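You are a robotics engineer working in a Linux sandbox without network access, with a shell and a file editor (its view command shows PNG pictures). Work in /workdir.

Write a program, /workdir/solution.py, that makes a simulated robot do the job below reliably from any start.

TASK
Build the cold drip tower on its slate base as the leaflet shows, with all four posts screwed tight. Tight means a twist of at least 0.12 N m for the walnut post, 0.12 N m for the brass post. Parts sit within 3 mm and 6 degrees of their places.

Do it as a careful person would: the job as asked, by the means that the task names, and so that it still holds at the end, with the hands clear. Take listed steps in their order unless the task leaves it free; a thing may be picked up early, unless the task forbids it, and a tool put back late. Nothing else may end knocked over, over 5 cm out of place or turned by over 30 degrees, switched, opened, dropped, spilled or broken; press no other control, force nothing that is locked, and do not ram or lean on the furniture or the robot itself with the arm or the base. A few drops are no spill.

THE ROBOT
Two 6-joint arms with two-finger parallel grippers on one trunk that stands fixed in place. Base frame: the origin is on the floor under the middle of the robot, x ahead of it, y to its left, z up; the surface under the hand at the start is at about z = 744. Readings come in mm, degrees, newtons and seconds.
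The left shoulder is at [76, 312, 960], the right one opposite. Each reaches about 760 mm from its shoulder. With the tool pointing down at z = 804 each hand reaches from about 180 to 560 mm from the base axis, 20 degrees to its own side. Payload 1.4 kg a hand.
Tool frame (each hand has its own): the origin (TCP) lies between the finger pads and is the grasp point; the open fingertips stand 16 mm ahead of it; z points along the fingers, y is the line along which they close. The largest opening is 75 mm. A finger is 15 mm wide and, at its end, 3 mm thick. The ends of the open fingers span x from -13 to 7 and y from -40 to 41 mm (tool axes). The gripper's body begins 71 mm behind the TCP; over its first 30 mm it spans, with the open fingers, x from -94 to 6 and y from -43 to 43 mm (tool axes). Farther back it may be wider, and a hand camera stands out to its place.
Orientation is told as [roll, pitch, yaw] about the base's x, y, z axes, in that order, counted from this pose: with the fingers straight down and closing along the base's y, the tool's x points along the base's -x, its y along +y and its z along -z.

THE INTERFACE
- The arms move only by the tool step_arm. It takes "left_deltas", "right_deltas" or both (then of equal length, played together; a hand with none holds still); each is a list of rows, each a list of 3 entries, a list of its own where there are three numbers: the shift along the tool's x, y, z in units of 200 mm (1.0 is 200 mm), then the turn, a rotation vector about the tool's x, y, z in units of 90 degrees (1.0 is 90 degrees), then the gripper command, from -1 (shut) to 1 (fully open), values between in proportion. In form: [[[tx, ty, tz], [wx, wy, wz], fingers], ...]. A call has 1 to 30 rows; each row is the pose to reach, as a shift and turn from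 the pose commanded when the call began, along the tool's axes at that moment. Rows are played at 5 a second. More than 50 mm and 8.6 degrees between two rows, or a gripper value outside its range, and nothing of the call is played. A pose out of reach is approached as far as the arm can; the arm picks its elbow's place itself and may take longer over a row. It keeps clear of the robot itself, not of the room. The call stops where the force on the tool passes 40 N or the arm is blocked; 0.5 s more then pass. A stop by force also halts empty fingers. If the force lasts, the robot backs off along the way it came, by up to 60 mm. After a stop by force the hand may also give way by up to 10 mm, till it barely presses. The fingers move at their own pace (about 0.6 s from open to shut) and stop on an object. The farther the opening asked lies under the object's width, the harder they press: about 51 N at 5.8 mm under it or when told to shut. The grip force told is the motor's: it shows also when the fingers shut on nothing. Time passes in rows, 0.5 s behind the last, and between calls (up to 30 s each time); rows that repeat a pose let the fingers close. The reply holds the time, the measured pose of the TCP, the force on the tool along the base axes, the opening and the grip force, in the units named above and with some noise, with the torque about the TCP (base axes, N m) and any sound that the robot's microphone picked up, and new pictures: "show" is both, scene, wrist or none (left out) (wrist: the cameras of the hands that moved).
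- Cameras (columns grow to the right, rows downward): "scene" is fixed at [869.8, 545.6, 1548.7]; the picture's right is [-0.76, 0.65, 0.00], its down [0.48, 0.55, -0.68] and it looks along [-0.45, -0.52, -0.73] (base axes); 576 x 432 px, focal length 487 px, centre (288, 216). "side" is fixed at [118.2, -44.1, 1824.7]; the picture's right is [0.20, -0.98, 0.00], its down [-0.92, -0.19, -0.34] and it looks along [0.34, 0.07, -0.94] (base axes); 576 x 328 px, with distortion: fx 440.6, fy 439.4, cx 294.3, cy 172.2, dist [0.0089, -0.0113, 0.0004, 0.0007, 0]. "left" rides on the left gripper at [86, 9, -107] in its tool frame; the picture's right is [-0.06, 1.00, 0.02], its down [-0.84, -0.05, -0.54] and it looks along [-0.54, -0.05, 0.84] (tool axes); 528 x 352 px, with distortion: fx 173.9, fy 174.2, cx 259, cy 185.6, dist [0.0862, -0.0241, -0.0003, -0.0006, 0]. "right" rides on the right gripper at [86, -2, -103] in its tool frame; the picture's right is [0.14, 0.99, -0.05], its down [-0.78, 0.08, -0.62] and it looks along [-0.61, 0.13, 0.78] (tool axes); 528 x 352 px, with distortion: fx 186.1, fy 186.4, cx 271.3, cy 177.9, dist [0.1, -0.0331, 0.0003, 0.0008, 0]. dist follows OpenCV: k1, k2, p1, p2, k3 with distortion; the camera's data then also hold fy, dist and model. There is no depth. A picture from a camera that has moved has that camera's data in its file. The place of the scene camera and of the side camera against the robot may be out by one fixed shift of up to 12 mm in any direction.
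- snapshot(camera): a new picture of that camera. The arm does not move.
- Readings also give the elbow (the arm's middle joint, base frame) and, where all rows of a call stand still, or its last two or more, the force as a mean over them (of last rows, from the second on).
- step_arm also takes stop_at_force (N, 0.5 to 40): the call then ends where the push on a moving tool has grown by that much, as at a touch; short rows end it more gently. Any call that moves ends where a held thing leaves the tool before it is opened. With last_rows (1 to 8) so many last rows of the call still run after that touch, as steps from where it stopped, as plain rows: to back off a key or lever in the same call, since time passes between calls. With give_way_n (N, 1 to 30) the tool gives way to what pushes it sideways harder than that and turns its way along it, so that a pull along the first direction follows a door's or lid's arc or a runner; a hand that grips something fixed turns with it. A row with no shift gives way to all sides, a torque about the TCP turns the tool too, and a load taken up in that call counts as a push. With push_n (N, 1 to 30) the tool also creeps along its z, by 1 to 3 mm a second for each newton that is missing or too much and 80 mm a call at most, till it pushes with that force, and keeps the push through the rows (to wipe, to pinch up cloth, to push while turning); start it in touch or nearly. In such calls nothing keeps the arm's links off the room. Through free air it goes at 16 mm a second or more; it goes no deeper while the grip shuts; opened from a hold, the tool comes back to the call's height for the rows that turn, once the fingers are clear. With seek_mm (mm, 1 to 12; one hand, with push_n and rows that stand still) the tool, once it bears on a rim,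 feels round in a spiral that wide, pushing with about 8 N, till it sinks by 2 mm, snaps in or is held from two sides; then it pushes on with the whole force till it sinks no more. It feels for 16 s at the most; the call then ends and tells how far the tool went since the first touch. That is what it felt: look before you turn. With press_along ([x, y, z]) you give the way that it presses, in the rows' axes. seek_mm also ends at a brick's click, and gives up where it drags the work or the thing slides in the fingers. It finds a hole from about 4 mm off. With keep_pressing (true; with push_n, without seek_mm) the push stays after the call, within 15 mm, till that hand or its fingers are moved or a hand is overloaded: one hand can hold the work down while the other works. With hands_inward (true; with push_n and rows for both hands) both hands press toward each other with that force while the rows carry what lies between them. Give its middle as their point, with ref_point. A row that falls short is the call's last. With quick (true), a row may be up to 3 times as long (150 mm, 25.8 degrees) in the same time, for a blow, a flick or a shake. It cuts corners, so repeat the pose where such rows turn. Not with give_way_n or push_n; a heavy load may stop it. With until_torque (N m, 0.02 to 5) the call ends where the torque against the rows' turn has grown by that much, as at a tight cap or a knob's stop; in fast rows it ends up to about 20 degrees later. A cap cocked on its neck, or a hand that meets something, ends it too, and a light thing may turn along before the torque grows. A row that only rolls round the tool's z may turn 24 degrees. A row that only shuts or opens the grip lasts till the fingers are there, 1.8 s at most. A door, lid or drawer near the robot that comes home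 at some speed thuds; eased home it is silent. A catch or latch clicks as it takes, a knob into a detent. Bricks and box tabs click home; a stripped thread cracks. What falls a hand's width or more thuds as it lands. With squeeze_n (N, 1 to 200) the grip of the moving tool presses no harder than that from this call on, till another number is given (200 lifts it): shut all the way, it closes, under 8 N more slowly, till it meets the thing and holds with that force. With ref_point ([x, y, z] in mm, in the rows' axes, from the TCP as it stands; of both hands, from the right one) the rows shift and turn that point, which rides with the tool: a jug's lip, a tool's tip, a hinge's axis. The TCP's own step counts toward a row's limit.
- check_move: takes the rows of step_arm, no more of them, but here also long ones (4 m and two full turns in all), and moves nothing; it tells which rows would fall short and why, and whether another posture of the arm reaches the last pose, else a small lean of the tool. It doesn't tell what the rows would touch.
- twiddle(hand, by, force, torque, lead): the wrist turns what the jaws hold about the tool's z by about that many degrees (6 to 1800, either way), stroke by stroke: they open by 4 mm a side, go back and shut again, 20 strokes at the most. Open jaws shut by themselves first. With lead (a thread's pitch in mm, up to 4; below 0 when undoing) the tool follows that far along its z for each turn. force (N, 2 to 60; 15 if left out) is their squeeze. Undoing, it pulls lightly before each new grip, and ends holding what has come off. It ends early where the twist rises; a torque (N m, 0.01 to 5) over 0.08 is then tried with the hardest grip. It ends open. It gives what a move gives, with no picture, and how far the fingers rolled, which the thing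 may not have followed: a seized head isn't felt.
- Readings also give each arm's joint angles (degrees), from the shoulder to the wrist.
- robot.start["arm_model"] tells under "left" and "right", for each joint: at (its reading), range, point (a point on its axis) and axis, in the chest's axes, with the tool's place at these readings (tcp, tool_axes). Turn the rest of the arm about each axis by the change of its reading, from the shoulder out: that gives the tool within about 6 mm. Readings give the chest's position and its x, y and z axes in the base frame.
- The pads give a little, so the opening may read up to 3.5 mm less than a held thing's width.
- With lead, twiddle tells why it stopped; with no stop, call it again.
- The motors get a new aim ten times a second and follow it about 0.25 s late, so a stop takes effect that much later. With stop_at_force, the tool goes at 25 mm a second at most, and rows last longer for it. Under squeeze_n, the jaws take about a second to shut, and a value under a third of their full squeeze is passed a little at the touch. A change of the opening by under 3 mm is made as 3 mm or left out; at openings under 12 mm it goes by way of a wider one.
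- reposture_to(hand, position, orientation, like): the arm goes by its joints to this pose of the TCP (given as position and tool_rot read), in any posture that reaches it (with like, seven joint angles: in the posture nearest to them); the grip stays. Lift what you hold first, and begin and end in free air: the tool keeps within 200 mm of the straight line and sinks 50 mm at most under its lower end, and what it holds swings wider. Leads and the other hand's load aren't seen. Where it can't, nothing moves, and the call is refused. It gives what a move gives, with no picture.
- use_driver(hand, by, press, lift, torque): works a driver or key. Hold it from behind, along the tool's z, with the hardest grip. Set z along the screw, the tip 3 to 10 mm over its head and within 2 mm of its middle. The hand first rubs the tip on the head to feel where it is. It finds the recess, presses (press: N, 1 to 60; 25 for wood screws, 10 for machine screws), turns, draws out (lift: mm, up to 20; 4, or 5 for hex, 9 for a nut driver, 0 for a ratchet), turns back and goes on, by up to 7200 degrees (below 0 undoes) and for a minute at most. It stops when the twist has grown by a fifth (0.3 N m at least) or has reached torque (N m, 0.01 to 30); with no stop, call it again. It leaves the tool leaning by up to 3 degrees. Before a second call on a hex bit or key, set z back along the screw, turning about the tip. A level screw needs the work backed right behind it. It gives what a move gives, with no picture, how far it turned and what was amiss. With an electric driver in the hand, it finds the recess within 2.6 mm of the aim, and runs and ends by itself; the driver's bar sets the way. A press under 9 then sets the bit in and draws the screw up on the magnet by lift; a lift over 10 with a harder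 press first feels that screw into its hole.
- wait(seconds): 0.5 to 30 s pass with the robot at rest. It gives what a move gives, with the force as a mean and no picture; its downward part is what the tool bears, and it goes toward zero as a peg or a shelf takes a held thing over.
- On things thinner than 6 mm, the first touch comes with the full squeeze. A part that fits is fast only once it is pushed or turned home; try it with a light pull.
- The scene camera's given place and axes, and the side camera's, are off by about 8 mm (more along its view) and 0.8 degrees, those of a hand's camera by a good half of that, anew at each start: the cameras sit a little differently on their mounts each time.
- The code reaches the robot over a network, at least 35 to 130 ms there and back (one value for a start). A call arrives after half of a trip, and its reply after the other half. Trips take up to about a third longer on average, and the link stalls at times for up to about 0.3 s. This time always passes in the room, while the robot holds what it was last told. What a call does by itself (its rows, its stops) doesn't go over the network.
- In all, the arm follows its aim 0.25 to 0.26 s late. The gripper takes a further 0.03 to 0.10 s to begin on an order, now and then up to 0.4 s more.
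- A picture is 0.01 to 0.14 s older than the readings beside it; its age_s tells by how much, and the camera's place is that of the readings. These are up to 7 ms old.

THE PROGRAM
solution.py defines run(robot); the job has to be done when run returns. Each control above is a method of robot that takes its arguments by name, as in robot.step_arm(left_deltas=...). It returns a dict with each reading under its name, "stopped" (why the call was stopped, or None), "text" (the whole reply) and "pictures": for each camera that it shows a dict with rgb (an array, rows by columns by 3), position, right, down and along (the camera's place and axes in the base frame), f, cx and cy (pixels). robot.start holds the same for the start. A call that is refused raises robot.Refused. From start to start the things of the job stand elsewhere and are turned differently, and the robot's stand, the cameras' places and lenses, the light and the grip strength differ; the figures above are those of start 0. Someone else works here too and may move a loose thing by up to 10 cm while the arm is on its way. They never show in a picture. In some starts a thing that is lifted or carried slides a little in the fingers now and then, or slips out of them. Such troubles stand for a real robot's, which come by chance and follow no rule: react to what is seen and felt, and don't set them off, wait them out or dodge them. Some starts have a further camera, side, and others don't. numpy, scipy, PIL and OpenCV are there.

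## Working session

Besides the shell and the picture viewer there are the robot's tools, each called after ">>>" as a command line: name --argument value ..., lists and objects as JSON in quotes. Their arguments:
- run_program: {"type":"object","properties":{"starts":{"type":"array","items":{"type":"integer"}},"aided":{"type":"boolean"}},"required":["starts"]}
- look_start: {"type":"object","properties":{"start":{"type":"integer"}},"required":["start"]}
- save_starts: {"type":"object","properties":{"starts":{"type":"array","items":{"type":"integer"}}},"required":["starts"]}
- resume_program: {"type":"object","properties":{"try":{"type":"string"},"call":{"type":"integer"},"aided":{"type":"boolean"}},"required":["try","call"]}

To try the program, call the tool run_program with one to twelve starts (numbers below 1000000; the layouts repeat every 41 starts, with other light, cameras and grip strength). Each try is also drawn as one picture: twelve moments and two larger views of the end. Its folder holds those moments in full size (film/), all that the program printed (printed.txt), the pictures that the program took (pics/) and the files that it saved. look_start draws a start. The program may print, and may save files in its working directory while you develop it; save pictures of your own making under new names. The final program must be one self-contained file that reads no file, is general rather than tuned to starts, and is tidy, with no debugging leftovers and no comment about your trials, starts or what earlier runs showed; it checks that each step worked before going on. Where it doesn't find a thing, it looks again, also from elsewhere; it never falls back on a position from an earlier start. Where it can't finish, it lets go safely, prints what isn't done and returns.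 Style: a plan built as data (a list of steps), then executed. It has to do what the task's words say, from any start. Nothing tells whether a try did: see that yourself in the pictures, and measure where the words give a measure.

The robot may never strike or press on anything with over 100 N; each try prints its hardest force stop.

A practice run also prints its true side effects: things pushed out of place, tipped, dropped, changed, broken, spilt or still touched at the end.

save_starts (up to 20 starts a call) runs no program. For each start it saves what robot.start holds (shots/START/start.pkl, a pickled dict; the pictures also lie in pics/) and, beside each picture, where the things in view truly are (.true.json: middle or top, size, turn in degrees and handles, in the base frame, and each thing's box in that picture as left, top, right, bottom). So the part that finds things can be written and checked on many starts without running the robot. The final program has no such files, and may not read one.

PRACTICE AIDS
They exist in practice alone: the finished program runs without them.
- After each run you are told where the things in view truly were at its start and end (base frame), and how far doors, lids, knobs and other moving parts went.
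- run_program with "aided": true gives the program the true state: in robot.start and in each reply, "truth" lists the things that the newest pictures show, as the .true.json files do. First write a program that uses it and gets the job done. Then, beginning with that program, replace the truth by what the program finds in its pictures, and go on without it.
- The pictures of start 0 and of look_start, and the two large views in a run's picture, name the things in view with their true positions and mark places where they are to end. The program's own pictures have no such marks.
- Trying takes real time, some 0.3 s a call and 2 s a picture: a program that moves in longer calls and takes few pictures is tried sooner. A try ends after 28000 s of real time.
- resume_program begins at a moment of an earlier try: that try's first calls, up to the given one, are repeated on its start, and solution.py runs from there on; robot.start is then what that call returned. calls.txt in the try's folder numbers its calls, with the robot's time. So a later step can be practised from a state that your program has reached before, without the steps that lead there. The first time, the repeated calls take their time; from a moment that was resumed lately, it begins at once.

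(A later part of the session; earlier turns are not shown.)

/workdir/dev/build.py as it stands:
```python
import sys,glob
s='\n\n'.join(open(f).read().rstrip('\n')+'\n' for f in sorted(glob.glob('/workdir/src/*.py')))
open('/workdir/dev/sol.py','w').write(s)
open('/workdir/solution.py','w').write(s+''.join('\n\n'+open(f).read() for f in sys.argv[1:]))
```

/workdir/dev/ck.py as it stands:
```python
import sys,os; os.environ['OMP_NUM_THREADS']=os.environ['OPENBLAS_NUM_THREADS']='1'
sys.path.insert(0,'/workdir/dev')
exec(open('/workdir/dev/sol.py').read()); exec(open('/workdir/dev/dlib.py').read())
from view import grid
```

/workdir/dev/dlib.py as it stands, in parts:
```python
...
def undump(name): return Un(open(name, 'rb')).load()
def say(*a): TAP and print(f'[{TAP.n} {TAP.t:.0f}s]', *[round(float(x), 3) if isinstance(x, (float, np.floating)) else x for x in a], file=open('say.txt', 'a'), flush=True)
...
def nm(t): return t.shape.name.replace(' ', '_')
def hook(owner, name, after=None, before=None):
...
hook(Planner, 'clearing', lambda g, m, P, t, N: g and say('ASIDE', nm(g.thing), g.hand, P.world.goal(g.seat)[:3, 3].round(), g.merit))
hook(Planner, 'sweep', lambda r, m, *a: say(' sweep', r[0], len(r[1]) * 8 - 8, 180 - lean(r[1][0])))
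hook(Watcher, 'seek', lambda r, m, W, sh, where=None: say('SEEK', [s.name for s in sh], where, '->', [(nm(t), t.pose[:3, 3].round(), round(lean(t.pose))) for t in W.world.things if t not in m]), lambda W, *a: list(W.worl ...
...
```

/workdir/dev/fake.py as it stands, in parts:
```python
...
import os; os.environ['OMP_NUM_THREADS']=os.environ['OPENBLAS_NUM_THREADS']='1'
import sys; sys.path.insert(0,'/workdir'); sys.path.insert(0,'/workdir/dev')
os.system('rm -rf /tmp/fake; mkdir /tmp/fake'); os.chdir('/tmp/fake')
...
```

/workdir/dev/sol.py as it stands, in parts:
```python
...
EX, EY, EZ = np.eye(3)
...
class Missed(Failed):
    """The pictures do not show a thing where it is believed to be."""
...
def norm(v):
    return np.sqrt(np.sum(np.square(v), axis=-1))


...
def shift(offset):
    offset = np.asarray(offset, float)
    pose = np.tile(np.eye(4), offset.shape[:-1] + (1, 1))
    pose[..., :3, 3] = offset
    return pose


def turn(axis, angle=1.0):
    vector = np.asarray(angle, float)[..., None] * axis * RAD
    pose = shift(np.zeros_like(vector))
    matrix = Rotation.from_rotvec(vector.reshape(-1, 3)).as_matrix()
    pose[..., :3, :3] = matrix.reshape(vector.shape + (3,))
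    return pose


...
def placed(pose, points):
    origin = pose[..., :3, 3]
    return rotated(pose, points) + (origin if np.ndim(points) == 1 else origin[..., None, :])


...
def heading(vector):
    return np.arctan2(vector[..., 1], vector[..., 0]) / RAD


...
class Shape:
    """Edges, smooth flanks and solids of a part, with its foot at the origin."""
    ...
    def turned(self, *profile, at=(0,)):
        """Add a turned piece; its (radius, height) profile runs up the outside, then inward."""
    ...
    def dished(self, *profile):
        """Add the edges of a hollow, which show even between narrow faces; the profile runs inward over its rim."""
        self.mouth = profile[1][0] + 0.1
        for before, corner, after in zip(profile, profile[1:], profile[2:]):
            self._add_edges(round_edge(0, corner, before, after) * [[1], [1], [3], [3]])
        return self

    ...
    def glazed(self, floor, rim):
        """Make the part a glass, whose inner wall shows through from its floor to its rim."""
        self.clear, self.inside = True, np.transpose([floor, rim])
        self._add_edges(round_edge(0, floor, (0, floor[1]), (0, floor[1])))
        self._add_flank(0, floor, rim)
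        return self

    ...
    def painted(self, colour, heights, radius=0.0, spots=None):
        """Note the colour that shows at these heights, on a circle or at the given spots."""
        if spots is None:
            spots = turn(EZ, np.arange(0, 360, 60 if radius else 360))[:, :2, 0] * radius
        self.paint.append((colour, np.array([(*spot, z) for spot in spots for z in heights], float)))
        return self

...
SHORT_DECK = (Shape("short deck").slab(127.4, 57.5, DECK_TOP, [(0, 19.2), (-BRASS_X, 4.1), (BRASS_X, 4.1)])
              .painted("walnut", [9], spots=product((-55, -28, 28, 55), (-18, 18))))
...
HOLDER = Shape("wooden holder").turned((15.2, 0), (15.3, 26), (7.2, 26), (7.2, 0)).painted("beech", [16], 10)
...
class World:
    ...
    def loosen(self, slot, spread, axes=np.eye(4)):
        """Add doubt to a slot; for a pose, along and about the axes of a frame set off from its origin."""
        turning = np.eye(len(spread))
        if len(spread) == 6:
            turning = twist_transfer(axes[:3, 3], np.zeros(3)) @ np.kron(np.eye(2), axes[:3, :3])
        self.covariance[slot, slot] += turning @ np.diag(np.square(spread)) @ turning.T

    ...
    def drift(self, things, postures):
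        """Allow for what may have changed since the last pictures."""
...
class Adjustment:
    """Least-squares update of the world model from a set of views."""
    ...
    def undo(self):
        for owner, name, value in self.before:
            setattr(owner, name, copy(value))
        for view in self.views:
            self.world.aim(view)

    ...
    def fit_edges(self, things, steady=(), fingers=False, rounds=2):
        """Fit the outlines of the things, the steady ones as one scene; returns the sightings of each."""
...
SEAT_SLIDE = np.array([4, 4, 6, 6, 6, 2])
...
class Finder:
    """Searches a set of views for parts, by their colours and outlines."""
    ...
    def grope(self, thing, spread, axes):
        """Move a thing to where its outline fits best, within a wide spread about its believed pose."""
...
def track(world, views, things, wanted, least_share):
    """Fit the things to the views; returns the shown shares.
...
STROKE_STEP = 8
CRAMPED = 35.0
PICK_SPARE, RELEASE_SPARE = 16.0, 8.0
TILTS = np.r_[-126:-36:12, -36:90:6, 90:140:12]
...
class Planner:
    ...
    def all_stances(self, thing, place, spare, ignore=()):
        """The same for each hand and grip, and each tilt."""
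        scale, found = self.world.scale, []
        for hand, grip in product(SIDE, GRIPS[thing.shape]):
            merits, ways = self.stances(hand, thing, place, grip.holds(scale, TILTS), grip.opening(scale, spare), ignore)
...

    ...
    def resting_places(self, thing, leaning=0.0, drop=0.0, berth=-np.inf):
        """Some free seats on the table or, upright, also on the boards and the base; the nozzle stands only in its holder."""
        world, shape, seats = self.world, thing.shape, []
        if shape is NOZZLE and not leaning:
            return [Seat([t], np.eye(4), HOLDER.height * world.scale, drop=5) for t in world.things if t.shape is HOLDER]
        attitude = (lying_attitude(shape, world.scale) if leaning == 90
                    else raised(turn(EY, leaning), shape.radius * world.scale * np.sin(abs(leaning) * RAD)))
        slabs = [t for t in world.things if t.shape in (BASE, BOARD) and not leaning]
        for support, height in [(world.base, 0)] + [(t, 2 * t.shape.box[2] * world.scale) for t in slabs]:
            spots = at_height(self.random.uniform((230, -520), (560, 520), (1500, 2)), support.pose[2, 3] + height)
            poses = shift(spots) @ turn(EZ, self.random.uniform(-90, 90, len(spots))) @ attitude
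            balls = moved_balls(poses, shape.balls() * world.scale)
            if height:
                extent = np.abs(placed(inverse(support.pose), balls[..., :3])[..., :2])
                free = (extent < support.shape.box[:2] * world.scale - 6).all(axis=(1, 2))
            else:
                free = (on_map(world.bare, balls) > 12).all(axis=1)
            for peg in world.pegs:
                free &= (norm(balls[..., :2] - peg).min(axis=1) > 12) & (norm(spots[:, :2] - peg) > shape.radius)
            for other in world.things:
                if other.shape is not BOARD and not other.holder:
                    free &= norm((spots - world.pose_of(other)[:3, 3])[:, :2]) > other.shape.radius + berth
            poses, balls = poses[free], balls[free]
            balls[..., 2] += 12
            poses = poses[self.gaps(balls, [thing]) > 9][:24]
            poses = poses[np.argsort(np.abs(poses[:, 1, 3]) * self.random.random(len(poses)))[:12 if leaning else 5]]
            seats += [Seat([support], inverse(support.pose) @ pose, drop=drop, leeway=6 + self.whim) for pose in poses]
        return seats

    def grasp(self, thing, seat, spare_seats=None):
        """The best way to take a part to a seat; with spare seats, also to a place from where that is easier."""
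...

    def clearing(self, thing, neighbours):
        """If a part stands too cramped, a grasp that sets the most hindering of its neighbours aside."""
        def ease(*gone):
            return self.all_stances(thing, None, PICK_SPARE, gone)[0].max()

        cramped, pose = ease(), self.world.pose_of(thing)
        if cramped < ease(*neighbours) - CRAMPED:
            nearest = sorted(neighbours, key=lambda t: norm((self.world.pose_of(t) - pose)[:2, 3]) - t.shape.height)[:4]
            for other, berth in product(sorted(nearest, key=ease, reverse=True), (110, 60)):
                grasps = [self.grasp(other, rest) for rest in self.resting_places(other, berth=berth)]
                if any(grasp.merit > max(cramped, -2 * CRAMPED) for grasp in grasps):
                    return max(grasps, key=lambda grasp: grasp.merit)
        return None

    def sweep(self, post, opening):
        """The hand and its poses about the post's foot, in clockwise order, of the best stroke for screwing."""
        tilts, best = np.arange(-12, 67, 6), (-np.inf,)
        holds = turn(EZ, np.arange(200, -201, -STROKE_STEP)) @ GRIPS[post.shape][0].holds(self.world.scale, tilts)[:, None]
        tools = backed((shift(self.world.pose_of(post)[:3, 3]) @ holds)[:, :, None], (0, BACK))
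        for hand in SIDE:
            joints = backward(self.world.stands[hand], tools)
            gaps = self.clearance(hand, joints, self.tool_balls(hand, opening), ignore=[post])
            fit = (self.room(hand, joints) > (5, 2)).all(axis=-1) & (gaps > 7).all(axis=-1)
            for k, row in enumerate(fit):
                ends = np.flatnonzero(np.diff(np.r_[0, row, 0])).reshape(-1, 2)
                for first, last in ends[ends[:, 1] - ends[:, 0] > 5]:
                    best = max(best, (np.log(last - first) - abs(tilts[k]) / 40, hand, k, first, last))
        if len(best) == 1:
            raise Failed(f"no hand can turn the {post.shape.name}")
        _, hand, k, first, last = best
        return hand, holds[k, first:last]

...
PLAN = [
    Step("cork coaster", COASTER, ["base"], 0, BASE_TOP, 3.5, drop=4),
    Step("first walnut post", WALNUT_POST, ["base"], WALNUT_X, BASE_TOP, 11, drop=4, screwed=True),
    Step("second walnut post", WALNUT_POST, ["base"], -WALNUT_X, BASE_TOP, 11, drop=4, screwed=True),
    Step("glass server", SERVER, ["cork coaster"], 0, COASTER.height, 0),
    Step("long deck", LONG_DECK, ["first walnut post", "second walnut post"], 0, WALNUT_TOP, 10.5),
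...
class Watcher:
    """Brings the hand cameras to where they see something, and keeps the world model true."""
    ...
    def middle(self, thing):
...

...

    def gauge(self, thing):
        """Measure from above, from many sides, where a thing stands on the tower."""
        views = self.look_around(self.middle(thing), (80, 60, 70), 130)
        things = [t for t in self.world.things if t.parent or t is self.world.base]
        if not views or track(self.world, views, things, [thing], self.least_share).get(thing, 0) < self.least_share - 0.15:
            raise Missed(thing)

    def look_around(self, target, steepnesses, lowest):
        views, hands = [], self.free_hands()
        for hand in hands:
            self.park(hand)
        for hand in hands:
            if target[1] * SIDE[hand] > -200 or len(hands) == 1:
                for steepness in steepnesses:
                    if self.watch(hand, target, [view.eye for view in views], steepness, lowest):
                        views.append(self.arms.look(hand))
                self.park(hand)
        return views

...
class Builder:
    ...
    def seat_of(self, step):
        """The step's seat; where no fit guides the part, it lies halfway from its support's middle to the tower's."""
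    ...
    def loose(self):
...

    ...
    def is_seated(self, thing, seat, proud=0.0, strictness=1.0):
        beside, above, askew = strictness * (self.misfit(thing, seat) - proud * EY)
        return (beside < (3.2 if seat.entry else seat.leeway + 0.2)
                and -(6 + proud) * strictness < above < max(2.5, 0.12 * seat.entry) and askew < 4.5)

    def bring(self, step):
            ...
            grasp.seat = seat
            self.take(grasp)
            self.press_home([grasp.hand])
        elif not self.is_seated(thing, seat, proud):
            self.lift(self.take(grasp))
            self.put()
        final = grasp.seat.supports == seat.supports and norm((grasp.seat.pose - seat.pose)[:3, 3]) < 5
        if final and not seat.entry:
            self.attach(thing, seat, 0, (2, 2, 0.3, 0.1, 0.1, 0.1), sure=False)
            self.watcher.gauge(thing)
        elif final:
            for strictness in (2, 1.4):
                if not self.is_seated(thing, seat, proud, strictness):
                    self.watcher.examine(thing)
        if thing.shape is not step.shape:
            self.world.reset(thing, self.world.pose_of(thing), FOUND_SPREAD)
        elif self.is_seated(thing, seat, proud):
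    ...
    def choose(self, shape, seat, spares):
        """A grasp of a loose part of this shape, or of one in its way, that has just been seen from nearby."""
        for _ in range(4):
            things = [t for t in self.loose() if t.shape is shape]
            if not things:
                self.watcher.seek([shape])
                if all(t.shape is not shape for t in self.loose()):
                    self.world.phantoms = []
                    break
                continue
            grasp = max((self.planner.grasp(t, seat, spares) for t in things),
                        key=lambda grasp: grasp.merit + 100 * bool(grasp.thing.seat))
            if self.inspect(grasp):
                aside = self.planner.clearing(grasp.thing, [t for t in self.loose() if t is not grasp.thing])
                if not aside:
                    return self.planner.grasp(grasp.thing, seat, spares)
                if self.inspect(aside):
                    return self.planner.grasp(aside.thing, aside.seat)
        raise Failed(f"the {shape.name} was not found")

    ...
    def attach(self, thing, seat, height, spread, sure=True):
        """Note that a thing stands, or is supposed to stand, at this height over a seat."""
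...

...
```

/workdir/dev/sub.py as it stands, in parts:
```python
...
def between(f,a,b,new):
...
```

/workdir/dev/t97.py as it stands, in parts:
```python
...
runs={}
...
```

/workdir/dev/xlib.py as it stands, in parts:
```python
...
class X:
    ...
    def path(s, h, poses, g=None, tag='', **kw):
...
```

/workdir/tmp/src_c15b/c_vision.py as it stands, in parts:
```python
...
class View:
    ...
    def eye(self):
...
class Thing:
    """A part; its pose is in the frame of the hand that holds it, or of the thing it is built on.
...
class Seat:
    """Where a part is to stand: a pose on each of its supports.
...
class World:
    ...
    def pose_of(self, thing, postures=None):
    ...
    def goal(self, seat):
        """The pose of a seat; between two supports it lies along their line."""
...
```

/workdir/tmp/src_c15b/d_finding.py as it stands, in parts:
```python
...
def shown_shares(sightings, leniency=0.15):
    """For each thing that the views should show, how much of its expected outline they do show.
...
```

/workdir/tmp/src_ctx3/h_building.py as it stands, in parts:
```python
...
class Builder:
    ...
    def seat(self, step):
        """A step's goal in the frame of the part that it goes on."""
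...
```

```bash
cd /workdir; cp -r src tmp/src_c16a; python3 - <<'E'
import sys; sys.path.insert(0,'/workdir/dev'); from sub import *
between('f','    def clearing(self, thing, neighbours):','    def sweep(','''    def ease(self, thing, gone=()):
        """The merit of the best stance at a part, were these things gone."""
        return self.all_stances(thing, None, PICK_SPARE, gone)[0].max()

    def aside(self, things, least_merit):
        """A grasp that sets the first possible one of these parts on an open place."""
        for thing, berth in product(things, (110, 60)):
            grasps = [self.grasp(thing, rest) for rest in self.resting_places(thing, berth=berth)]
            if any(grasp.merit > least_merit for grasp in grasps):
                return max(grasps, key=lambda grasp: grasp.merit)
        return None

    def clearing(self, thing, neighbours):
        """If a part stands too cramped, a grasp that sets the most hindering of its neighbours aside."""
        cramped, pose = self.ease(thing), self.world.pose_of(thing)
        if cramped >= self.ease(thing, neighbours) - CRAMPED:
            return None
        nearest = sorted(neighbours, key=lambda t: norm((self.world.pose_of(t) - pose)[:2, 3]) - t.shape.height)[:4]
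        return self.aside(sorted(nearest, key=lambda t: -self.ease(thing, [t])), max(cramped, -2 * CRAMPED))

    def rescue(self, shape, seat, loose):
        """If the tower, grown by this part, would hem a loose one in, a grasp that sets that one aside beforehand."""
        world, coming = self.world, Thing(shape, self.world.goal(seat), None)
        near = [t for t in loose if t.shape is not shape and not t.parent
                and norm((t.pose - world.base.pose)[:2, 3]) < BESIDE_TOWER]
        tower = [coming] + [t for t in world.things if t.parent]
        world.things.append(coming)
        hemmed = [t for t in near if self.ease(t, loose) < self.ease(t, loose + tower) - HEMMED]
        world.things.remove(coming)
        return self.aside(hemmed, -2 * CRAMPED)

''')
sub('f','CRAMPED = 35.0\n','CRAMPED, HEMMED = 35.0, 12.0\nBESIDE_TOWER = 260.0\n')
sub('f','''            return [Seat([t], np.eye(4), HOLDER.height * world.scale, drop=5) for t in world.things if t.shape is HOLDER]
''','''            return [Seat([t], np.eye(4), HOLDER.height * world.scale, drop=5) for t in world.things if t.shape is HOLDER
                    and (thing.holder or norm((t.pose - world.pose_of(thing))[:3, 3]) > HOLDER.radius)]
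''')
sub('i','''                aside = self.planner.clearing(grasp.thing, [t for t in self.loose() if t is not grasp.thing])
''','''                aside = (self.planner.rescue(shape, seat, self.loose())
                         or self.planner.clearing(grasp.thing, [t for t in self.loose() if t is not grasp.thing]))
''')
sub('dev/dlib.py',"hook(Planner, 'sweep',","hook(Planner, 'rescue', lambda g, m, P, *a: g and say('RESCUE', nm(g.thing), g.hand, P.world.goal(g.seat)[:3, 3].round(), g.merit))\nhook(Planner, 'sweep',")
E
cat /tmp/g1.txt /tmp/g2.txt | grep -c ok; grep ERR /tmp/g?.txt; tail -qn1 /tmp/g?.txt; sed -n 203,236p src/c_vision.py
```

```text
55
028_start345 658 ok
030_start437 630 ok
class Thing:
    """A part; its pose is in the frame of the hand that holds it, or of the thing it is built on.

    It has a seat while it is not yet known to sit there; once built in, it keeps within its play about its home.
    """
    shape: Shape
    pose: np.ndarray
    slot: slice
    holder: str = None
    parent: "Thing" = None
    seat: "Seat" = None
    home: np.ndarray = None
    play: np.ndarray = None


@dataclass
class Seat:
    """Where a part is to stand: a pose on each of its supports.

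    The part enters its fit at the height `entry` over that place, is free of
    everything at `clear`, and may be let go at `drop` when it is within `leeway` of the middle.
    It is felt into the fit by as much as `probe`; a heavy part, which draws the hand back, is aimed `beyond` the middle.
    Into a snug seat it has to be pushed, and it cannot be drawn out of that again.
    """
    supports: list
    pose: np.ndarray
    entry: float = 0.0
    clear: float = 0.0
    drop: float = 0.0
    snug: bool = False
    leeway: float = 6.0
    probe: float = 7.0
    beyond: float = 0.0
```

```bash
cd /workdir; python3 dev/build.py; cd dev; ls ../tmp/gauge | wc -l; cat > t100.py <<'E'
import glob,time
from ck import *
for d in sys.argv[1:]:
    for f in sorted(glob.glob(f'../runs/{d}/c[0-9]*.pkl'))[:7]:
        b=undump(f); P=b.planner; w=b.world; P.whim=0; step=PLAN[b.next]; t0=time.time()
        g=P.rescue(step.shape,b.seat_of(step),b.loose())
        print(d,b.next,w.base.pose[:2,3].round(),g and (g.thing.shape.name,g.thing.pose[:2,3].round(),g.hand,round(g.merit,1),w.goal(g.seat)[:3,3].round(),round(heading(w.goal(g.seat)[:,0]))),round(time.time()-t0,1),flush=True)
E
python3 t100.py 029_start386 028_start345 > /tmp/o1.txt 2>&1 &
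cat > t101.py <<'E'
"""gauge variants"""
import glob
from ck import *
cv2.setNumThreads(1)
def server(h=69.8,ro=27.9,ri=25.6,dish=False,r0=25.5,fl=(23.2,4.2)):
    s=Shape("glass server").turned((r0,0),(ro,h),(ri,h))
    if dish: s.dished((ro,h-9),(ro,h),(ri,h),(ri,h-9)); s.mouth=None
    return s.glazed(fl,(ri,h)).painted("glass",[24,48])
def evaluate(name,shape=None,pre=None,fit=None,verbose=False):
    E=[];S=[];N=[]
    for f in sorted(glob.glob('../tmp/gauge/*.pkl')):
        args,T=undump(f); w,V,things,wanted,ls=args; t=wanted[0]
        if shape: t.shape=shape
        if pre: pre(*args)
        r=(fit or track)(*args)
        true=(T['glass server']-(T['slate tower base']+T['cork coaster'])/2)[:2]; est=(placed(w.pose_of(t),EZ*35)-(w.base.pose+w.pose_of(t.parent))[:3,3]/2)[:2]
        E.append(true-est); S.append(r.get(t,0)); N.append(f[13:-4])
    E=np.array(E); D=norm(E); o=np.argsort(-D)[:4]
    print(name,'bias',E.mean(0),'sd',E.std(0),'rms',np.sqrt((D**2).mean()).round(2),'share',np.mean(S).round(2),np.min(S).round(2),[(N[k],E[k].round(1).tolist(),round(float(S[k]),2)) for k in o],flush=True)
    return E
if __name__=='__main__':
    for a in sys.argv[1:]: evaluate(a,eval(a))
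E
time python3 t101.py 'server()' 'server(dish=True)'; wait; cat /tmp/o1.txt
```

```text
59
server() bias [-0.32 -0.11] sd [0.53 0.51] rms 0.81 share 0.63 0.46 [('027_start318_699', [-2.2, 1.5], 0.46), ('030_start414_732', [0.9, -1.5], 0.59), ('027_start324_666', [-1.3, 0.1], 0.62), ('027_start324_636', [-0.7, -1.0], 0.52)]
server(dish=True) bias [-0.3  -0.12] sd [0.5  0.59] rms 0.84 share 0.63 0.52 [('028_start339_644', [-0.3, 2.5], 0.56), ('030_start414_732', [0.9, -1.7], 0.6), ('027_start324_636', [-1.0, -1.0], 0.54), ('027_start324_666', [-1.4, 0.1], 0.62)]
029_start386 0 [429.  49.] None 2.0
029_start386 1 [429.  48.] None 1.5
029_start386 2 [432.  51.] ('short deck', array([224.,  86.]), 'left', np.float64(-13.3), array([504., 412., 733.]), -77) 2.4
029_start386 3 [430.  50.] None 2.1
029_start386 4 [427.  48.] None 2.3
029_start386 5 [428.  48.] None 3.0
029_start386 6 [428.  50.] None 3.1
028_start345 0 [432.  52.] None 1.8
028_start345 1 [432.  53.] None 1.3
028_start345 2 [430.  52.] ('short deck', array([227.,  85.]), 'left', np.float64(-13.3), array([494., 457., 733.]), -58) 2.1
028_start345 3 [432.  52.] None 2.1
028_start345 4 [431.  52.] None 2.1
028_start345 5 [432.  52.] None 2.9
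028_start345 6 [432.  51.] None 3.1
real	1m17.461s
user	1m45.484s
sys	0m3.242s
```

```bash
cd /workdir; grep -n "def grope" -B1 -A22 src/d_finding.py; grep -n "SEAT_SLIDE\|HELD_SLIDES" src/*.py | head -3; cd dev; cat > t102.py <<'E'
from t101 import *
def multi(w,V,things,wanted,ls,rad=2.5,verbose=False):
    t=wanted[0]; w.drift(things,V[0].postures); steady=[x for x in things if x is not t]
    Adjustment(w,V).fit_edges(steady,steady)
    A=Adjustment(w,V); p0=t.pose; R=[]
    for off in [np.zeros(3)]+list(turn(EZ,np.arange(0,360,60))[:,:3,0]*rad):
        A.undo(); t.pose=shift(off)@p0
        w.covariance[t.slot]=0; w.covariance[:,t.slot]=0; w.loosen(t.slot,(1,1,.3,.1,.1,.1))
        r=shown_shares(Adjustment(w,V).fit_edges(things,things),1)
        R.append((r[t],t.pose))
    if verbose: print([(round(a,2),p[:2,3].round(1)) for a,p in R])
    A.undo(); t.pose=max(R,key=lambda a:a[0])[1]
    w.covariance[t.slot]=0; w.covariance[:,t.slot]=0; w.loosen(t.slot,(1,1,.3,.1,.1,.1))
    return shown_shares(Adjustment(w,V).fit_edges(things,things))
if __name__=='__main__':
    for a in sys.argv[1:]: evaluate('multi '+a,eval(a),fit=multi)
E
python3 t102.py 'server()' & time python3 t102.py 'server(dish=True)'; wait
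```

```text
251-
252:    def grope(self, thing, spread, axes):
253-        """Move a thing to where its outline fits best, within a wide spread about its believed pose."""
254-        carrier = self.world.carrier(thing, self.views[0].postures)
255-        frame, best = shift(thing.pose[:3, 3]) @ axes, np.zeros(6)
256-        start = inverse(frame) @ thing.pose
257-        for size, blurred in ((1, 1), (0.5, 1), (0.25, 1), (0.12, 0), (0.06, 0)):
258-            draws = best + size * np.r_[np.zeros((1, 6)), self.random.normal(size=(int(200 + 1500 * size), 6))]
259-            tried = frame @ twisted(np.eye(4), draws * spread) @ start
260-            index = np.argmax(self.edge_scores(thing.shape, carrier @ tried, blurred) - GROPING_COST * norm(draws) ** 2)
261-            best, thing.pose = draws[index], tried[index]
262-
263-    def share(self, shape, pose):
264-        """How much of a part's outline the views show when it is fitted closely, starting from this pose."""
265-        earlier = Adjustment(self.world, self.views)
266-        thing = self.world.add(shape, pose, FOUND_SPREAD)
267-        shares = shown_shares(Adjustment(self.world, self.views).fit_edges([thing], rounds=3), 1)
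268-        self.world.things.remove(thing)
269-        earlier.undo()
270-        return shares.get(thing, 0)
271-
272-    def find(self, shape, least_score, where=None):
273-        """The pose of the likeliest part of this shape that the world does not hold yet; doubtful ones are fitted first."""
274-        world = self.world
src/d_finding.py:10:HELD_SLIDES = [np.array([2, 0.5, 6, 1, 10, 1]), np.array([6, 0.5, 6, 1, 10, 1])]
src/d_finding.py:11:SEAT_SLIDE = np.array([4, 4, 6, 6, 6, 2])
src/d_finding.py:399:    spread, axes = SEAT_SLIDE, np.eye(4)
multi server() bias [-0.26 -0.12] sd [0.49 0.47] rms 0.74 share 0.63 0.54 [('030_start414_732', [0.9, -1.7], 0.56), ('027_start324_666', [-1.3, 0.3], 0.62), ('027_start324_636', [-0.9, -1.0], 0.55), ('028_start339_615', [-1.1, -0.2], 0.65)]
multi server(dish=True) bias [-0.32 -0.13] sd [0.49 0.5 ] rms 0.78 share 0.63 0.53 [('030_start414_732', [0.9, -1.8], 0.59), ('027_start324_636', [-1.0, -0.8], 0.57), ('028_start339_615', [-1.3, -0.1], 0.66), ('027_start324_666', [-1.3, 0.0], 0.61)]
real	2m24.106s
user	4m33.300s
sys	0m1.990s
```

```bash
cd /workdir/dev; cat > t103.py <<'E'
from t101 import *
def groped(w,V,things,wanted,ls):
    t=wanted[0]; w.covariance[t.slot]=0; w.covariance[:,t.slot]=0; w.loosen(t.slot,(1,1,.3,.1,.1,.1))
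    w.drift(things,V[0].postures); steady=[x for x in things if x is not t]
    Adjustment(w,V).fit_edges(steady,steady)
    Finder(w,V).grope(t,np.array((3,3,0,0,0,0)),np.eye(4))
    return shown_shares(Adjustment(w,V).fit_edges(things,things))
def multi2(w,V,things,wanted,ls):
    t=wanted[0]; w.covariance[t.slot]=0; w.covariance[:,t.slot]=0; w.loosen(t.slot,(1,1,.3,.1,.1,.1))
    w.drift(things,V[0].postures); steady=[x for x in things if x is not t]
    Adjustment(w,V).fit_edges(steady,steady)
    A=Adjustment(w,V)
    def share(off):
        A.undo(); t.pose=shift((*off,0))@t.pose
        return shown_shares(Adjustment(w,V).fit_edges(things,things),1).get(t,0)
    return {t:share(max(product((-2.5,0,2.5),repeat=2),key=share))}
if __name__=='__main__':
    for a in sys.argv[1:]: evaluate(a,fit=eval(a))
E
python3 t103.py groped & time python3 t103.py multi2; wait
```

```text
groped bias [-0.26 -0.12] sd [0.47 0.46] rms 0.72 share 0.63 0.53 [('030_start414_732', [0.9, -1.6], 0.53), ('027_start324_636', [-1.0, -1.0], 0.56), ('027_start324_666', [-1.2, 0.2], 0.63), ('028_start339_615', [-1.1, -0.2], 0.65)]
multi2 bias [-0.25 -0.13] sd [0.48 0.46] rms 0.72 share 0.64 0.58 [('030_start414_732', [0.8, -1.6], 0.6), ('027_start324_636', [-1.1, -0.7], 0.58), ('028_start339_615', [-1.2, -0.2], 0.65), ('027_start309_664', [0.2, -1.1], 0.69)]
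real	2m45.418s
user	3m28.576s
sys	0m2.541s
```

```bash
cd /workdir/dev; cat > t104.py <<'E'
import glob,time
from ck import *
for d in sys.argv[1:]:
    for f in sorted(glob.glob(f'../runs/{d}/c[0-9]*.pkl'))[:12]:
        b=undump(f); P=b.planner; w=b.world; P.whim=0; step=PLAN[b.next]; L=b.loose(); t=[x for x in L if x.shape is SHORT_DECK][0]
        g=Thing(step.shape,w.goal(b.seat_of(step)),None); tower=[x for x in w.things if x.parent]+[g]
        now=P.ease(t); a=P.aside([t],-200); w.things.append(g)
        print(d,b.next,w.scale,'now',round(now),'ghost',np.round(P.ease(t,L)),'free',np.round(P.ease(t,L+tower)),a and (round(a.merit),round(heading(-a.way[0][2,[2,0]]))),flush=True)
E
python3 t104.py 029_start386 > /tmp/o1.txt & python3 t104.py 028_start345; wait; cat /tmp/o1.txt
```

```text
028_start345 0 1.0209019644407855 now -5 ghost -5.0 free -5.0 (-12, -18)
028_start345 1 1.0213290195100402 now -5 ghost -5.0 free -5.0 (-13, -18)
028_start345 2 1.0194196979471357 now -5 ghost -inf free -5.0 (-13, -18)
029_start386 0 1.0223839706626228 now -5 ghost -5.0 free -5.0 (-13, -18)
029_start386 1 1.0237027394573484 now -5 ghost -5.0 free -5.0 (-34, -18)
029_start386 2 1.0249298739979944 now -6 ghost -22.0 free -6.0 (-16, -12)Traceback (most recent call last):
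  File "/workdir/dev/t104.py", line 8, in <module>
    print(d,b.next,w.scale,'now',round(now),'ghost',np.round(P.ease(t,L)),'free',np.round(P.ease(t,L+tower)),a and (round(a.merit),round(heading(-a.way[0][2,[2,0]]))),flush=True)
                                 ~~~~~^^^^^
OverflowError: cannot convert float infinity to integer
Traceback (most recent call last):
  File "/workdir/dev/t104.py", line 8, in <module>
    print(d,b.next,w.scale,'now',round(now),'ghost',np.round(P.ease(t,L)),'free',np.round(P.ease(t,L+tower)),a and (round(a.merit),round(heading(-a.way[0][2,[2,0]]))),flush=True)
                                 ~~~~~^^^^^
OverflowError: cannot convert float infinity to integer
```

```bash
cd /workdir; python3 - <<'E'
import sys; sys.path.insert(0,'/workdir/dev'); from sub import *
between('h','    def gauge(self, thing):','    def look_around(','''    def gauge(self, thing):
        """Measure from above, in views from many sides together, where a thing stands on the tower."""
        world, views = self.world, self.look_around(self.middle(thing), (80, 60, 70), 130)
        tower, shares = [t for t in world.things if t.parent or t is world.base], {}
        if views:
            track(world, views, [t for t in tower if t is not thing], [world.base], self.least_share)
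            Finder(world, views).grope(thing, SEAT_SLIDE * (1, 1, 0, 0, 0, 0), np.eye(4))
            shares = shown_shares(Adjustment(world, views).fit_edges(tower, tower))
        if shares.get(thing, 0) < self.least_share - 0.12:
            raise Missed(thing)

''')
sub('i','self.attach(thing, seat, 0, (2, 2, 0.3, 0.1, 0.1, 0.1), sure=False)','self.attach(thing, seat, 0, (1, 1, 0.3, 0.1, 0.1, 0.1), sure=False)')
sub('i','(3.2 if seat.entry else seat.leeway + 0.2)','(3.2 if seat.entry else 0.8 + seat.leeway / 2)')
E
python3 dev/build.py; cd dev; cat > t105.py <<'E'
from t101 import *
def real(w,V,things,wanted,ls):
    W=Watcher(w,None,None); W.middle=lambda t:w.pose_of(t)[:3,3]; W.look_around=lambda *a:V
    t=wanted[0]; t.pose=shift(OFF)@t.pose
    try: W.gauge(t)
    except Missed: print('missed')
    return shown_shares(LAST['S'])
for OFF in ((0,0,0),(4,-4,0)): evaluate(str(OFF),fit=real)
E
python3 t105.py > /tmp/o1.txt 2>&1 & (python3 t97.py 0; python3 t97.py 1) | grep -v "{}"; wait; cat /tmp/o1.txt
```

```text
17 029_start386 {'short deck r21': ['2:-22/-6'], 'short deck r20': ['4:-inf/-6', '5:-inf/-5', '6:-inf/-5']} 3
29 024_start193 {'seat ring r3': ['1:-inf/-30', '11:-inf/-15'], 'seat ring r8': ['2:-inf/-40'], 'seat ring r10': ['4:-inf/-32'], 'seat ring r11': ['5:-inf/-35', '6:-inf/-29']} 13
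Traceback (most recent call last):
  File "/workdir/dev/t105.py", line 8, in <module>
    for OFF in ((0,0,0),(4,-4,0)): evaluate(str(OFF),fit=real)
                                   ~~~~~~~~^^^^^^^^^^^^^^^^^^^
  File "/workdir/dev/t101.py", line 15, in evaluate
    r=(fit or track)(*args)
  File "/workdir/dev/t105.py", line 5, in real
    try: W.gauge(t)
         ~~~~~~~^^^
  File "<string>", line 44, in new
  File "<string>", line 60, in <lambda>
AttributeError: 'NoneType' object has no attribute 'n'
```

```bash
cd /workdir; cat dev/t93.py; cat dev/t72.py; python3 dev/t93.py '02[89]*' '030*' | tail -40
```

```text
import pickle,sys,glob,numpy as np,os,collections
np.set_printoptions(precision=2,suppress=True,linewidth=200)
D=collections.defaultdict(list)
for d in sorted(sum([glob.glob(f'/workdir/runs/{a}') for a in sys.argv[1:]],[])):
    if not os.path.exists(d+'/calls.pkl') or 'DONE second finial' not in open(d+'/say.txt').read(): continue
    L=pickle.load(open(d+'/calls.pkl','rb')); T={}
    for _,_,o in L:
        for x in o.get('truth') or []:
            k=x['name']
            if 'ring' in k: k='upper' if x['centre'][2]>930 else 'lower' if x['centre'][2]>830 else 'loose'
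            if k in('upper','lower') and np.hypot(*(np.array(x['centre'])-T['slate tower base'])[:2])>5: continue
            T[k]=np.array(x['centre'])
    for a,b in [('long deck','slate tower base'),('lower','long deck'),('amber grounds glass','lower'),('white filter','amber grounds glass'),('drip spreader','amber grounds glass'),('white filter','slate tower base'),('drip spreader','slate tower base'),('short deck','slate tower base'),('upper','short deck'),('blue water glass','upper'),('drip nozzle','blue water glass'),('walnut cover','blue water glass'),('walnut cover','slate tower base'),('glass server','slate tower base')]:
        e=(T[a]-T[b])[:2]
        if np.hypot(*e)<8: D[a,b].append(e)
for k,v in D.items():
    r2=(np.array(v)**2).sum(1); print(f'{str(k):52}',len(v),'rms',np.sqrt(max(r2.mean()-1/3,0)).round(2),sorted(collections.Counter(r2.astype(int).tolist()).items()))
"""true offsets by phase in the tool's horizontal frame"""
import pickle,sys,glob,re,numpy as np,os,collections
from scipy.spatial.transform import Rotation as R
np.set_printoptions(precision=2,suppress=True,linewidth=200)
step,name,deck=sys.argv[1:4]; D=collections.defaultdict(list)
for d in sorted(glob.glob('/workdir/runs/'+sys.argv[4])):
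    if not os.path.exists(d+'/calls.pkl'): continue
    L=pickle.load(open(d+'/calls.pkl','rb')); txt=open(d+'/say.txt').read()
    done={b:int(a) for a,b in re.findall(r'\[(\d+) \d+s\] DONE (.*?) \d+ s',txt)}
    if step not in done: continue
    n=done[step]; fe=[int(x) for x in re.findall(r'\[(\d+) \d+s\]\s+feel',txt) if int(x)<n][-1]
    held=[int(x) for x in re.findall(r'\[(\d+) \d+s\]\s+MISFIT \S+ held',txt) if int(x)<=n][-1]
    h=[x for x in L[fe-1][1] if 'deltas' in x][0][:-7]; Rm=R.from_euler('xyz',L[fe-1][2][h+'_tool_rot'],degrees=True).as_matrix()@np.diag([-1,1,-1])
    y=Rm[:2,1]/np.hypot(*Rm[:2,1]); F=np.array([[y[1],-y[0]],y])
    def get(name,n,near):
        for m in range(n-1,-1,-1):
            c=[np.array(x['centre']) for x in L[m][2].get('truth') or [] if x['name']==name]
            c=[x for x in c if near is None or (np.hypot(*(x-near)[:2])<8 and abs(x[2]-near[2])<(50 if 'ring' in name else 400))]
            if c: return c[0]
    def rd(m):
        while h+'_position' not in L[m-1][2]: m-=1
        return np.array(L[m-1][2][h+'_position'])
    ph={'0hover':fe-2,'1felt':fe+2,'2lowered':held,'3opened':held+2,'4done':n}
    ph.update({f'{5+i}{k}':v for i,(k,v) in enumerate([(k,v) for k,v in done.items() if v>n][:4])})
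    for k,m in ph.items():
        b=get('slate tower base',m,None); dk=get(deck,m,b); X=[dk,get('black seat ring',m,dk),get(name,m,b)]
        if all(x is not None for x in X): D[k].append(np.concatenate([F@(x-b)[:2] for x in X]+[F@(rd(m)-rd(fe-2))[:2],(rd(m)-rd(fe-2))[2:]]))
for k in sorted(D): print(f'{k:18s}',len(D[k]),np.mean(D[k],0),np.std(D[k],0)[:6])
('long deck', 'slate tower base')                    29 rms 0.0 [(0, 24), (1, 4), (2, 1)]
('lower', 'long deck')                               29 rms 0.65 [(0, 11), (1, 14), (2, 4)]
('amber grounds glass', 'lower')                     29 rms 0.63 [(0, 12), (1, 13), (2, 4)]
('white filter', 'amber grounds glass')              29 rms 0.0 [(0, 24), (1, 4), (4, 1)]
('drip spreader', 'amber grounds glass')             29 rms 0.65 [(0, 12), (1, 12), (2, 5)]
('white filter', 'slate tower base')                 29 rms 1.3 [(0, 1), (1, 13), (2, 9), (4, 2), (5, 4)]
('drip spreader', 'slate tower base')                29 rms 1.19 [(0, 4), (1, 11), (2, 9), (4, 3), (5, 2)]
('short deck', 'slate tower base')                   29 rms 0.43 [(0, 14), (1, 15)]
('upper', 'short deck')                              29 rms 0.7 [(0, 10), (1, 14), (2, 5)]
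('blue water glass', 'upper')                        29 rms 0.82 [(0, 8), (1, 13), (2, 8)]
('drip nozzle', 'blue water glass')                  29 rms 0.0 [(0, 22), (1, 6), (2, 1)]
('walnut cover', 'blue water glass')                 29 rms 0.57 [(0, 13), (1, 13), (2, 3)]
('walnut cover', 'slate tower base')                 29 rms 1.72 [(0, 3), (1, 6), (2, 5), (4, 5), (5, 8), (9, 1), (10, 1)]
('glass server', 'slate tower base')                 29 rms 1.1 [(0, 7), (1, 11), (2, 6), (4, 3), (5, 2)]
```

```bash
cd /workdir; python3 dev/t72.py 'white filter' 'white filter' 'amber grounds glass' '0[23][890]_*'; python3 dev/t72.py 'amber glass' 'amber grounds glass' 'long deck' '0[23][890]_*'; cd dev; sed -i 's/^for OFF/import ck; ck.TAP=type("T",(),dict(n=0,t=0)); os.chdir("\/workdir\/tmp")\nfor OFF/' t105.py; python3 t105.py; rm -f ../tmp/o0000*.jpg ../tmp/say.txt
```

```text
0hover             36 [-0.84  0.42 -0.42  0.28 -0.83  0.6   0.    0.    0.  ] [0.83 1.07 0.84 0.57 1.29 1.2 ]
1felt              36 [ -0.55   0.49  -0.23   0.22  -0.57   0.49   0.11   0.2  -11.98] [0.9  0.99 0.7  0.55 1.08 1.06]
2lowered           36 [  1.19   0.22   0.78   0.12   1.26   0.2    1.77  -0.25 -55.15] [1.34 0.69 0.73 0.48 1.2  0.81]
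3opened            36 [  0.92   0.26   0.63   0.1    1.11   0.28   2.    -0.33 -54.15] [1.15 0.72 0.65 0.53 1.1  0.77]
4done              36 [  0.91   0.29   0.64   0.12   1.1    0.3  -17.84  -5.48  -5.68] [1.15 0.74 0.64 0.5  1.1  0.78]
5drip spreader     35 [  0.26   0.13   0.3    0.17   0.33   0.07 -36.7  -13.22   9.72] [1.15 1.04 0.76 0.63 1.09 1.03]
6short deck        35 [  0.27   0.05   0.27   0.1    0.35  -0.01 -50.58 -11.15  69.61] [1.02 0.99 0.74 0.61 0.98 0.97]
7upper seat ring   35 [  0.25   0.05   0.27   0.1    0.35  -0.01 -68.41 -48.03  61.05] [1.04 0.99 0.74 0.61 0.98 0.97]
8blue glass        35 [  0.26   0.03   0.25   0.09   0.35  -0.01 -40.93   4.63  89.49] [1.06 0.95 0.76 0.62 0.98 0.97]
0hover             36 [-0.01  0.15 -0.09  0.02 -1.02  0.53  0.    0.    0.  ] [0.34 0.34 0.57 0.5  1.09 0.96]
1felt              36 [ -0.07   0.17  -0.42   0.11  -0.68   0.2    0.39  -0.02 -14.53] [0.34 0.36 0.6  0.65 0.95 0.83]
2lowered           36 [ -0.1    0.12  -0.55   0.14  -0.89   0.14   0.07  -0.02 -20.04] [0.28 0.38 0.54 0.6  0.88 1.05]
3opened            36 [ -0.09   0.12  -0.52   0.12  -0.86   0.21   0.13   0.01 -19.91] [0.28 0.31 0.5  0.57 0.73 0.79]
4done              36 [ -0.09   0.12  -0.52   0.12  -0.86   0.21 -19.62  -3.66  25.23] [0.28 0.31 0.5  0.57 0.73 0.79]
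5white filter      36 [  0.1   -0.01   0.35   0.11   0.43   0.16 -23.06  -4.44  34.13] [0.36 0.37 0.53 0.82 0.98 1.27]
6drip spreader     35 [  0.08   0.    -0.09   0.1   -0.26   0.18 -17.42   4.81  52.03] [0.34 0.37 0.56 0.87 0.98 1.2 ]
7short deck        35 [  0.03  -0.06  -0.06   0.05  -0.17   0.14 -33.06 -12.66 113.83] [0.28 0.34 0.54 0.84 0.88 1.13]
8upper seat ring   35 [  0.03  -0.06  -0.06   0.05  -0.18   0.12 -68.06 -40.5  104.1 ] [0.28 0.34 0.54 0.84 0.87 1.15]
(0, 0, 0) bias [-0.26 -0.1 ] sd [0.5  0.48] rms 0.75 share 0.63 0.52 [('030_start414_732', [0.9, -1.6], 0.58), ('027_start324_636', [-1.2, -0.8], 0.59), ('027_start324_666', [-1.2, 0.2], 0.62), ('028_start328_692', [-0.8, 0.9], 0.65)]
(4, -4, 0) bias [-0.27 -0.11] sd [0.5  0.48] rms 0.75 share 0.63 0.52 [('030_start414_732', [0.9, -1.6], 0.57), ('027_start324_636', [-1.2, -0.8], 0.59), ('027_start324_666', [-1.2, 0.2], 0.62), ('028_start339_615', [-1.2, -0.2], 0.65)]
```

```bash
cd /workdir; cat dev/t94.py; python3 - <<'E'
import glob,os,cv2,numpy as np
d='runs/032_start564'
C=[l.split() for l in open(d+'/calls.txt')]
S=[int(c[0]) for c in C if c[-1]=='snapshot']
P=sorted([f for f in glob.glob(d+'/pics/*.png') if not os.path.basename(f).startswith('000_')],key=lambda f:int(os.path.basename(f).split('_')[0]))
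ims=[]
for n,f in zip(S,P):
    if 125<n<160:
        im=cv2.imread(f)[::-1,::-1].copy(); cv2.putText(im,str(n)+f[-9:-4],(5,20),0,.7,(0,0,255),2); ims.append(im)
ims=(ims+[ims[0]*0]*9)[:9]
cv2.imwrite('tmp/v.png',np.vstack([np.hstack(ims[k:k+3]) for k in (0,3,6)]))
E
```

```text
import cv2,numpy as np,glob,os
rows=[]
for s in (504,508,515,529):
    d=f'/workdir/runs/031_start{s}'
    C=[l.split() for l in open(d+'/calls.txt')]
    snaps=[(int(c[0]),c[1]) for c in C if c[3]=='snapshot']
    P=sorted([p for p in glob.glob(d+'/pics/*.png') if int(os.path.basename(p).split('_')[0])>0],key=lambda p:int(os.path.basename(p).split('_')[0]))
    n=[int(c[0]) for c in C if c[3]=='reposture_to'][0]
    k=sum(a<n for a,_ in snaps); print(s,len(snaps),len(P),n,snaps[k-3:k+10])
    rows.append(np.hstack([cv2.putText(cv2.resize(cv2.imread(P[j])[::-1,::-1],None,fx=.9,fy=.9),f'{s} call {snaps[j][0]} {os.path.basename(P[j])}',(5,18),0,.55,(0,255,255),2) for j in (k-2,k-1,k,k+1)]))
cv2.imwrite('/workdir/tmp/stops031.png',np.vstack(rows))
```

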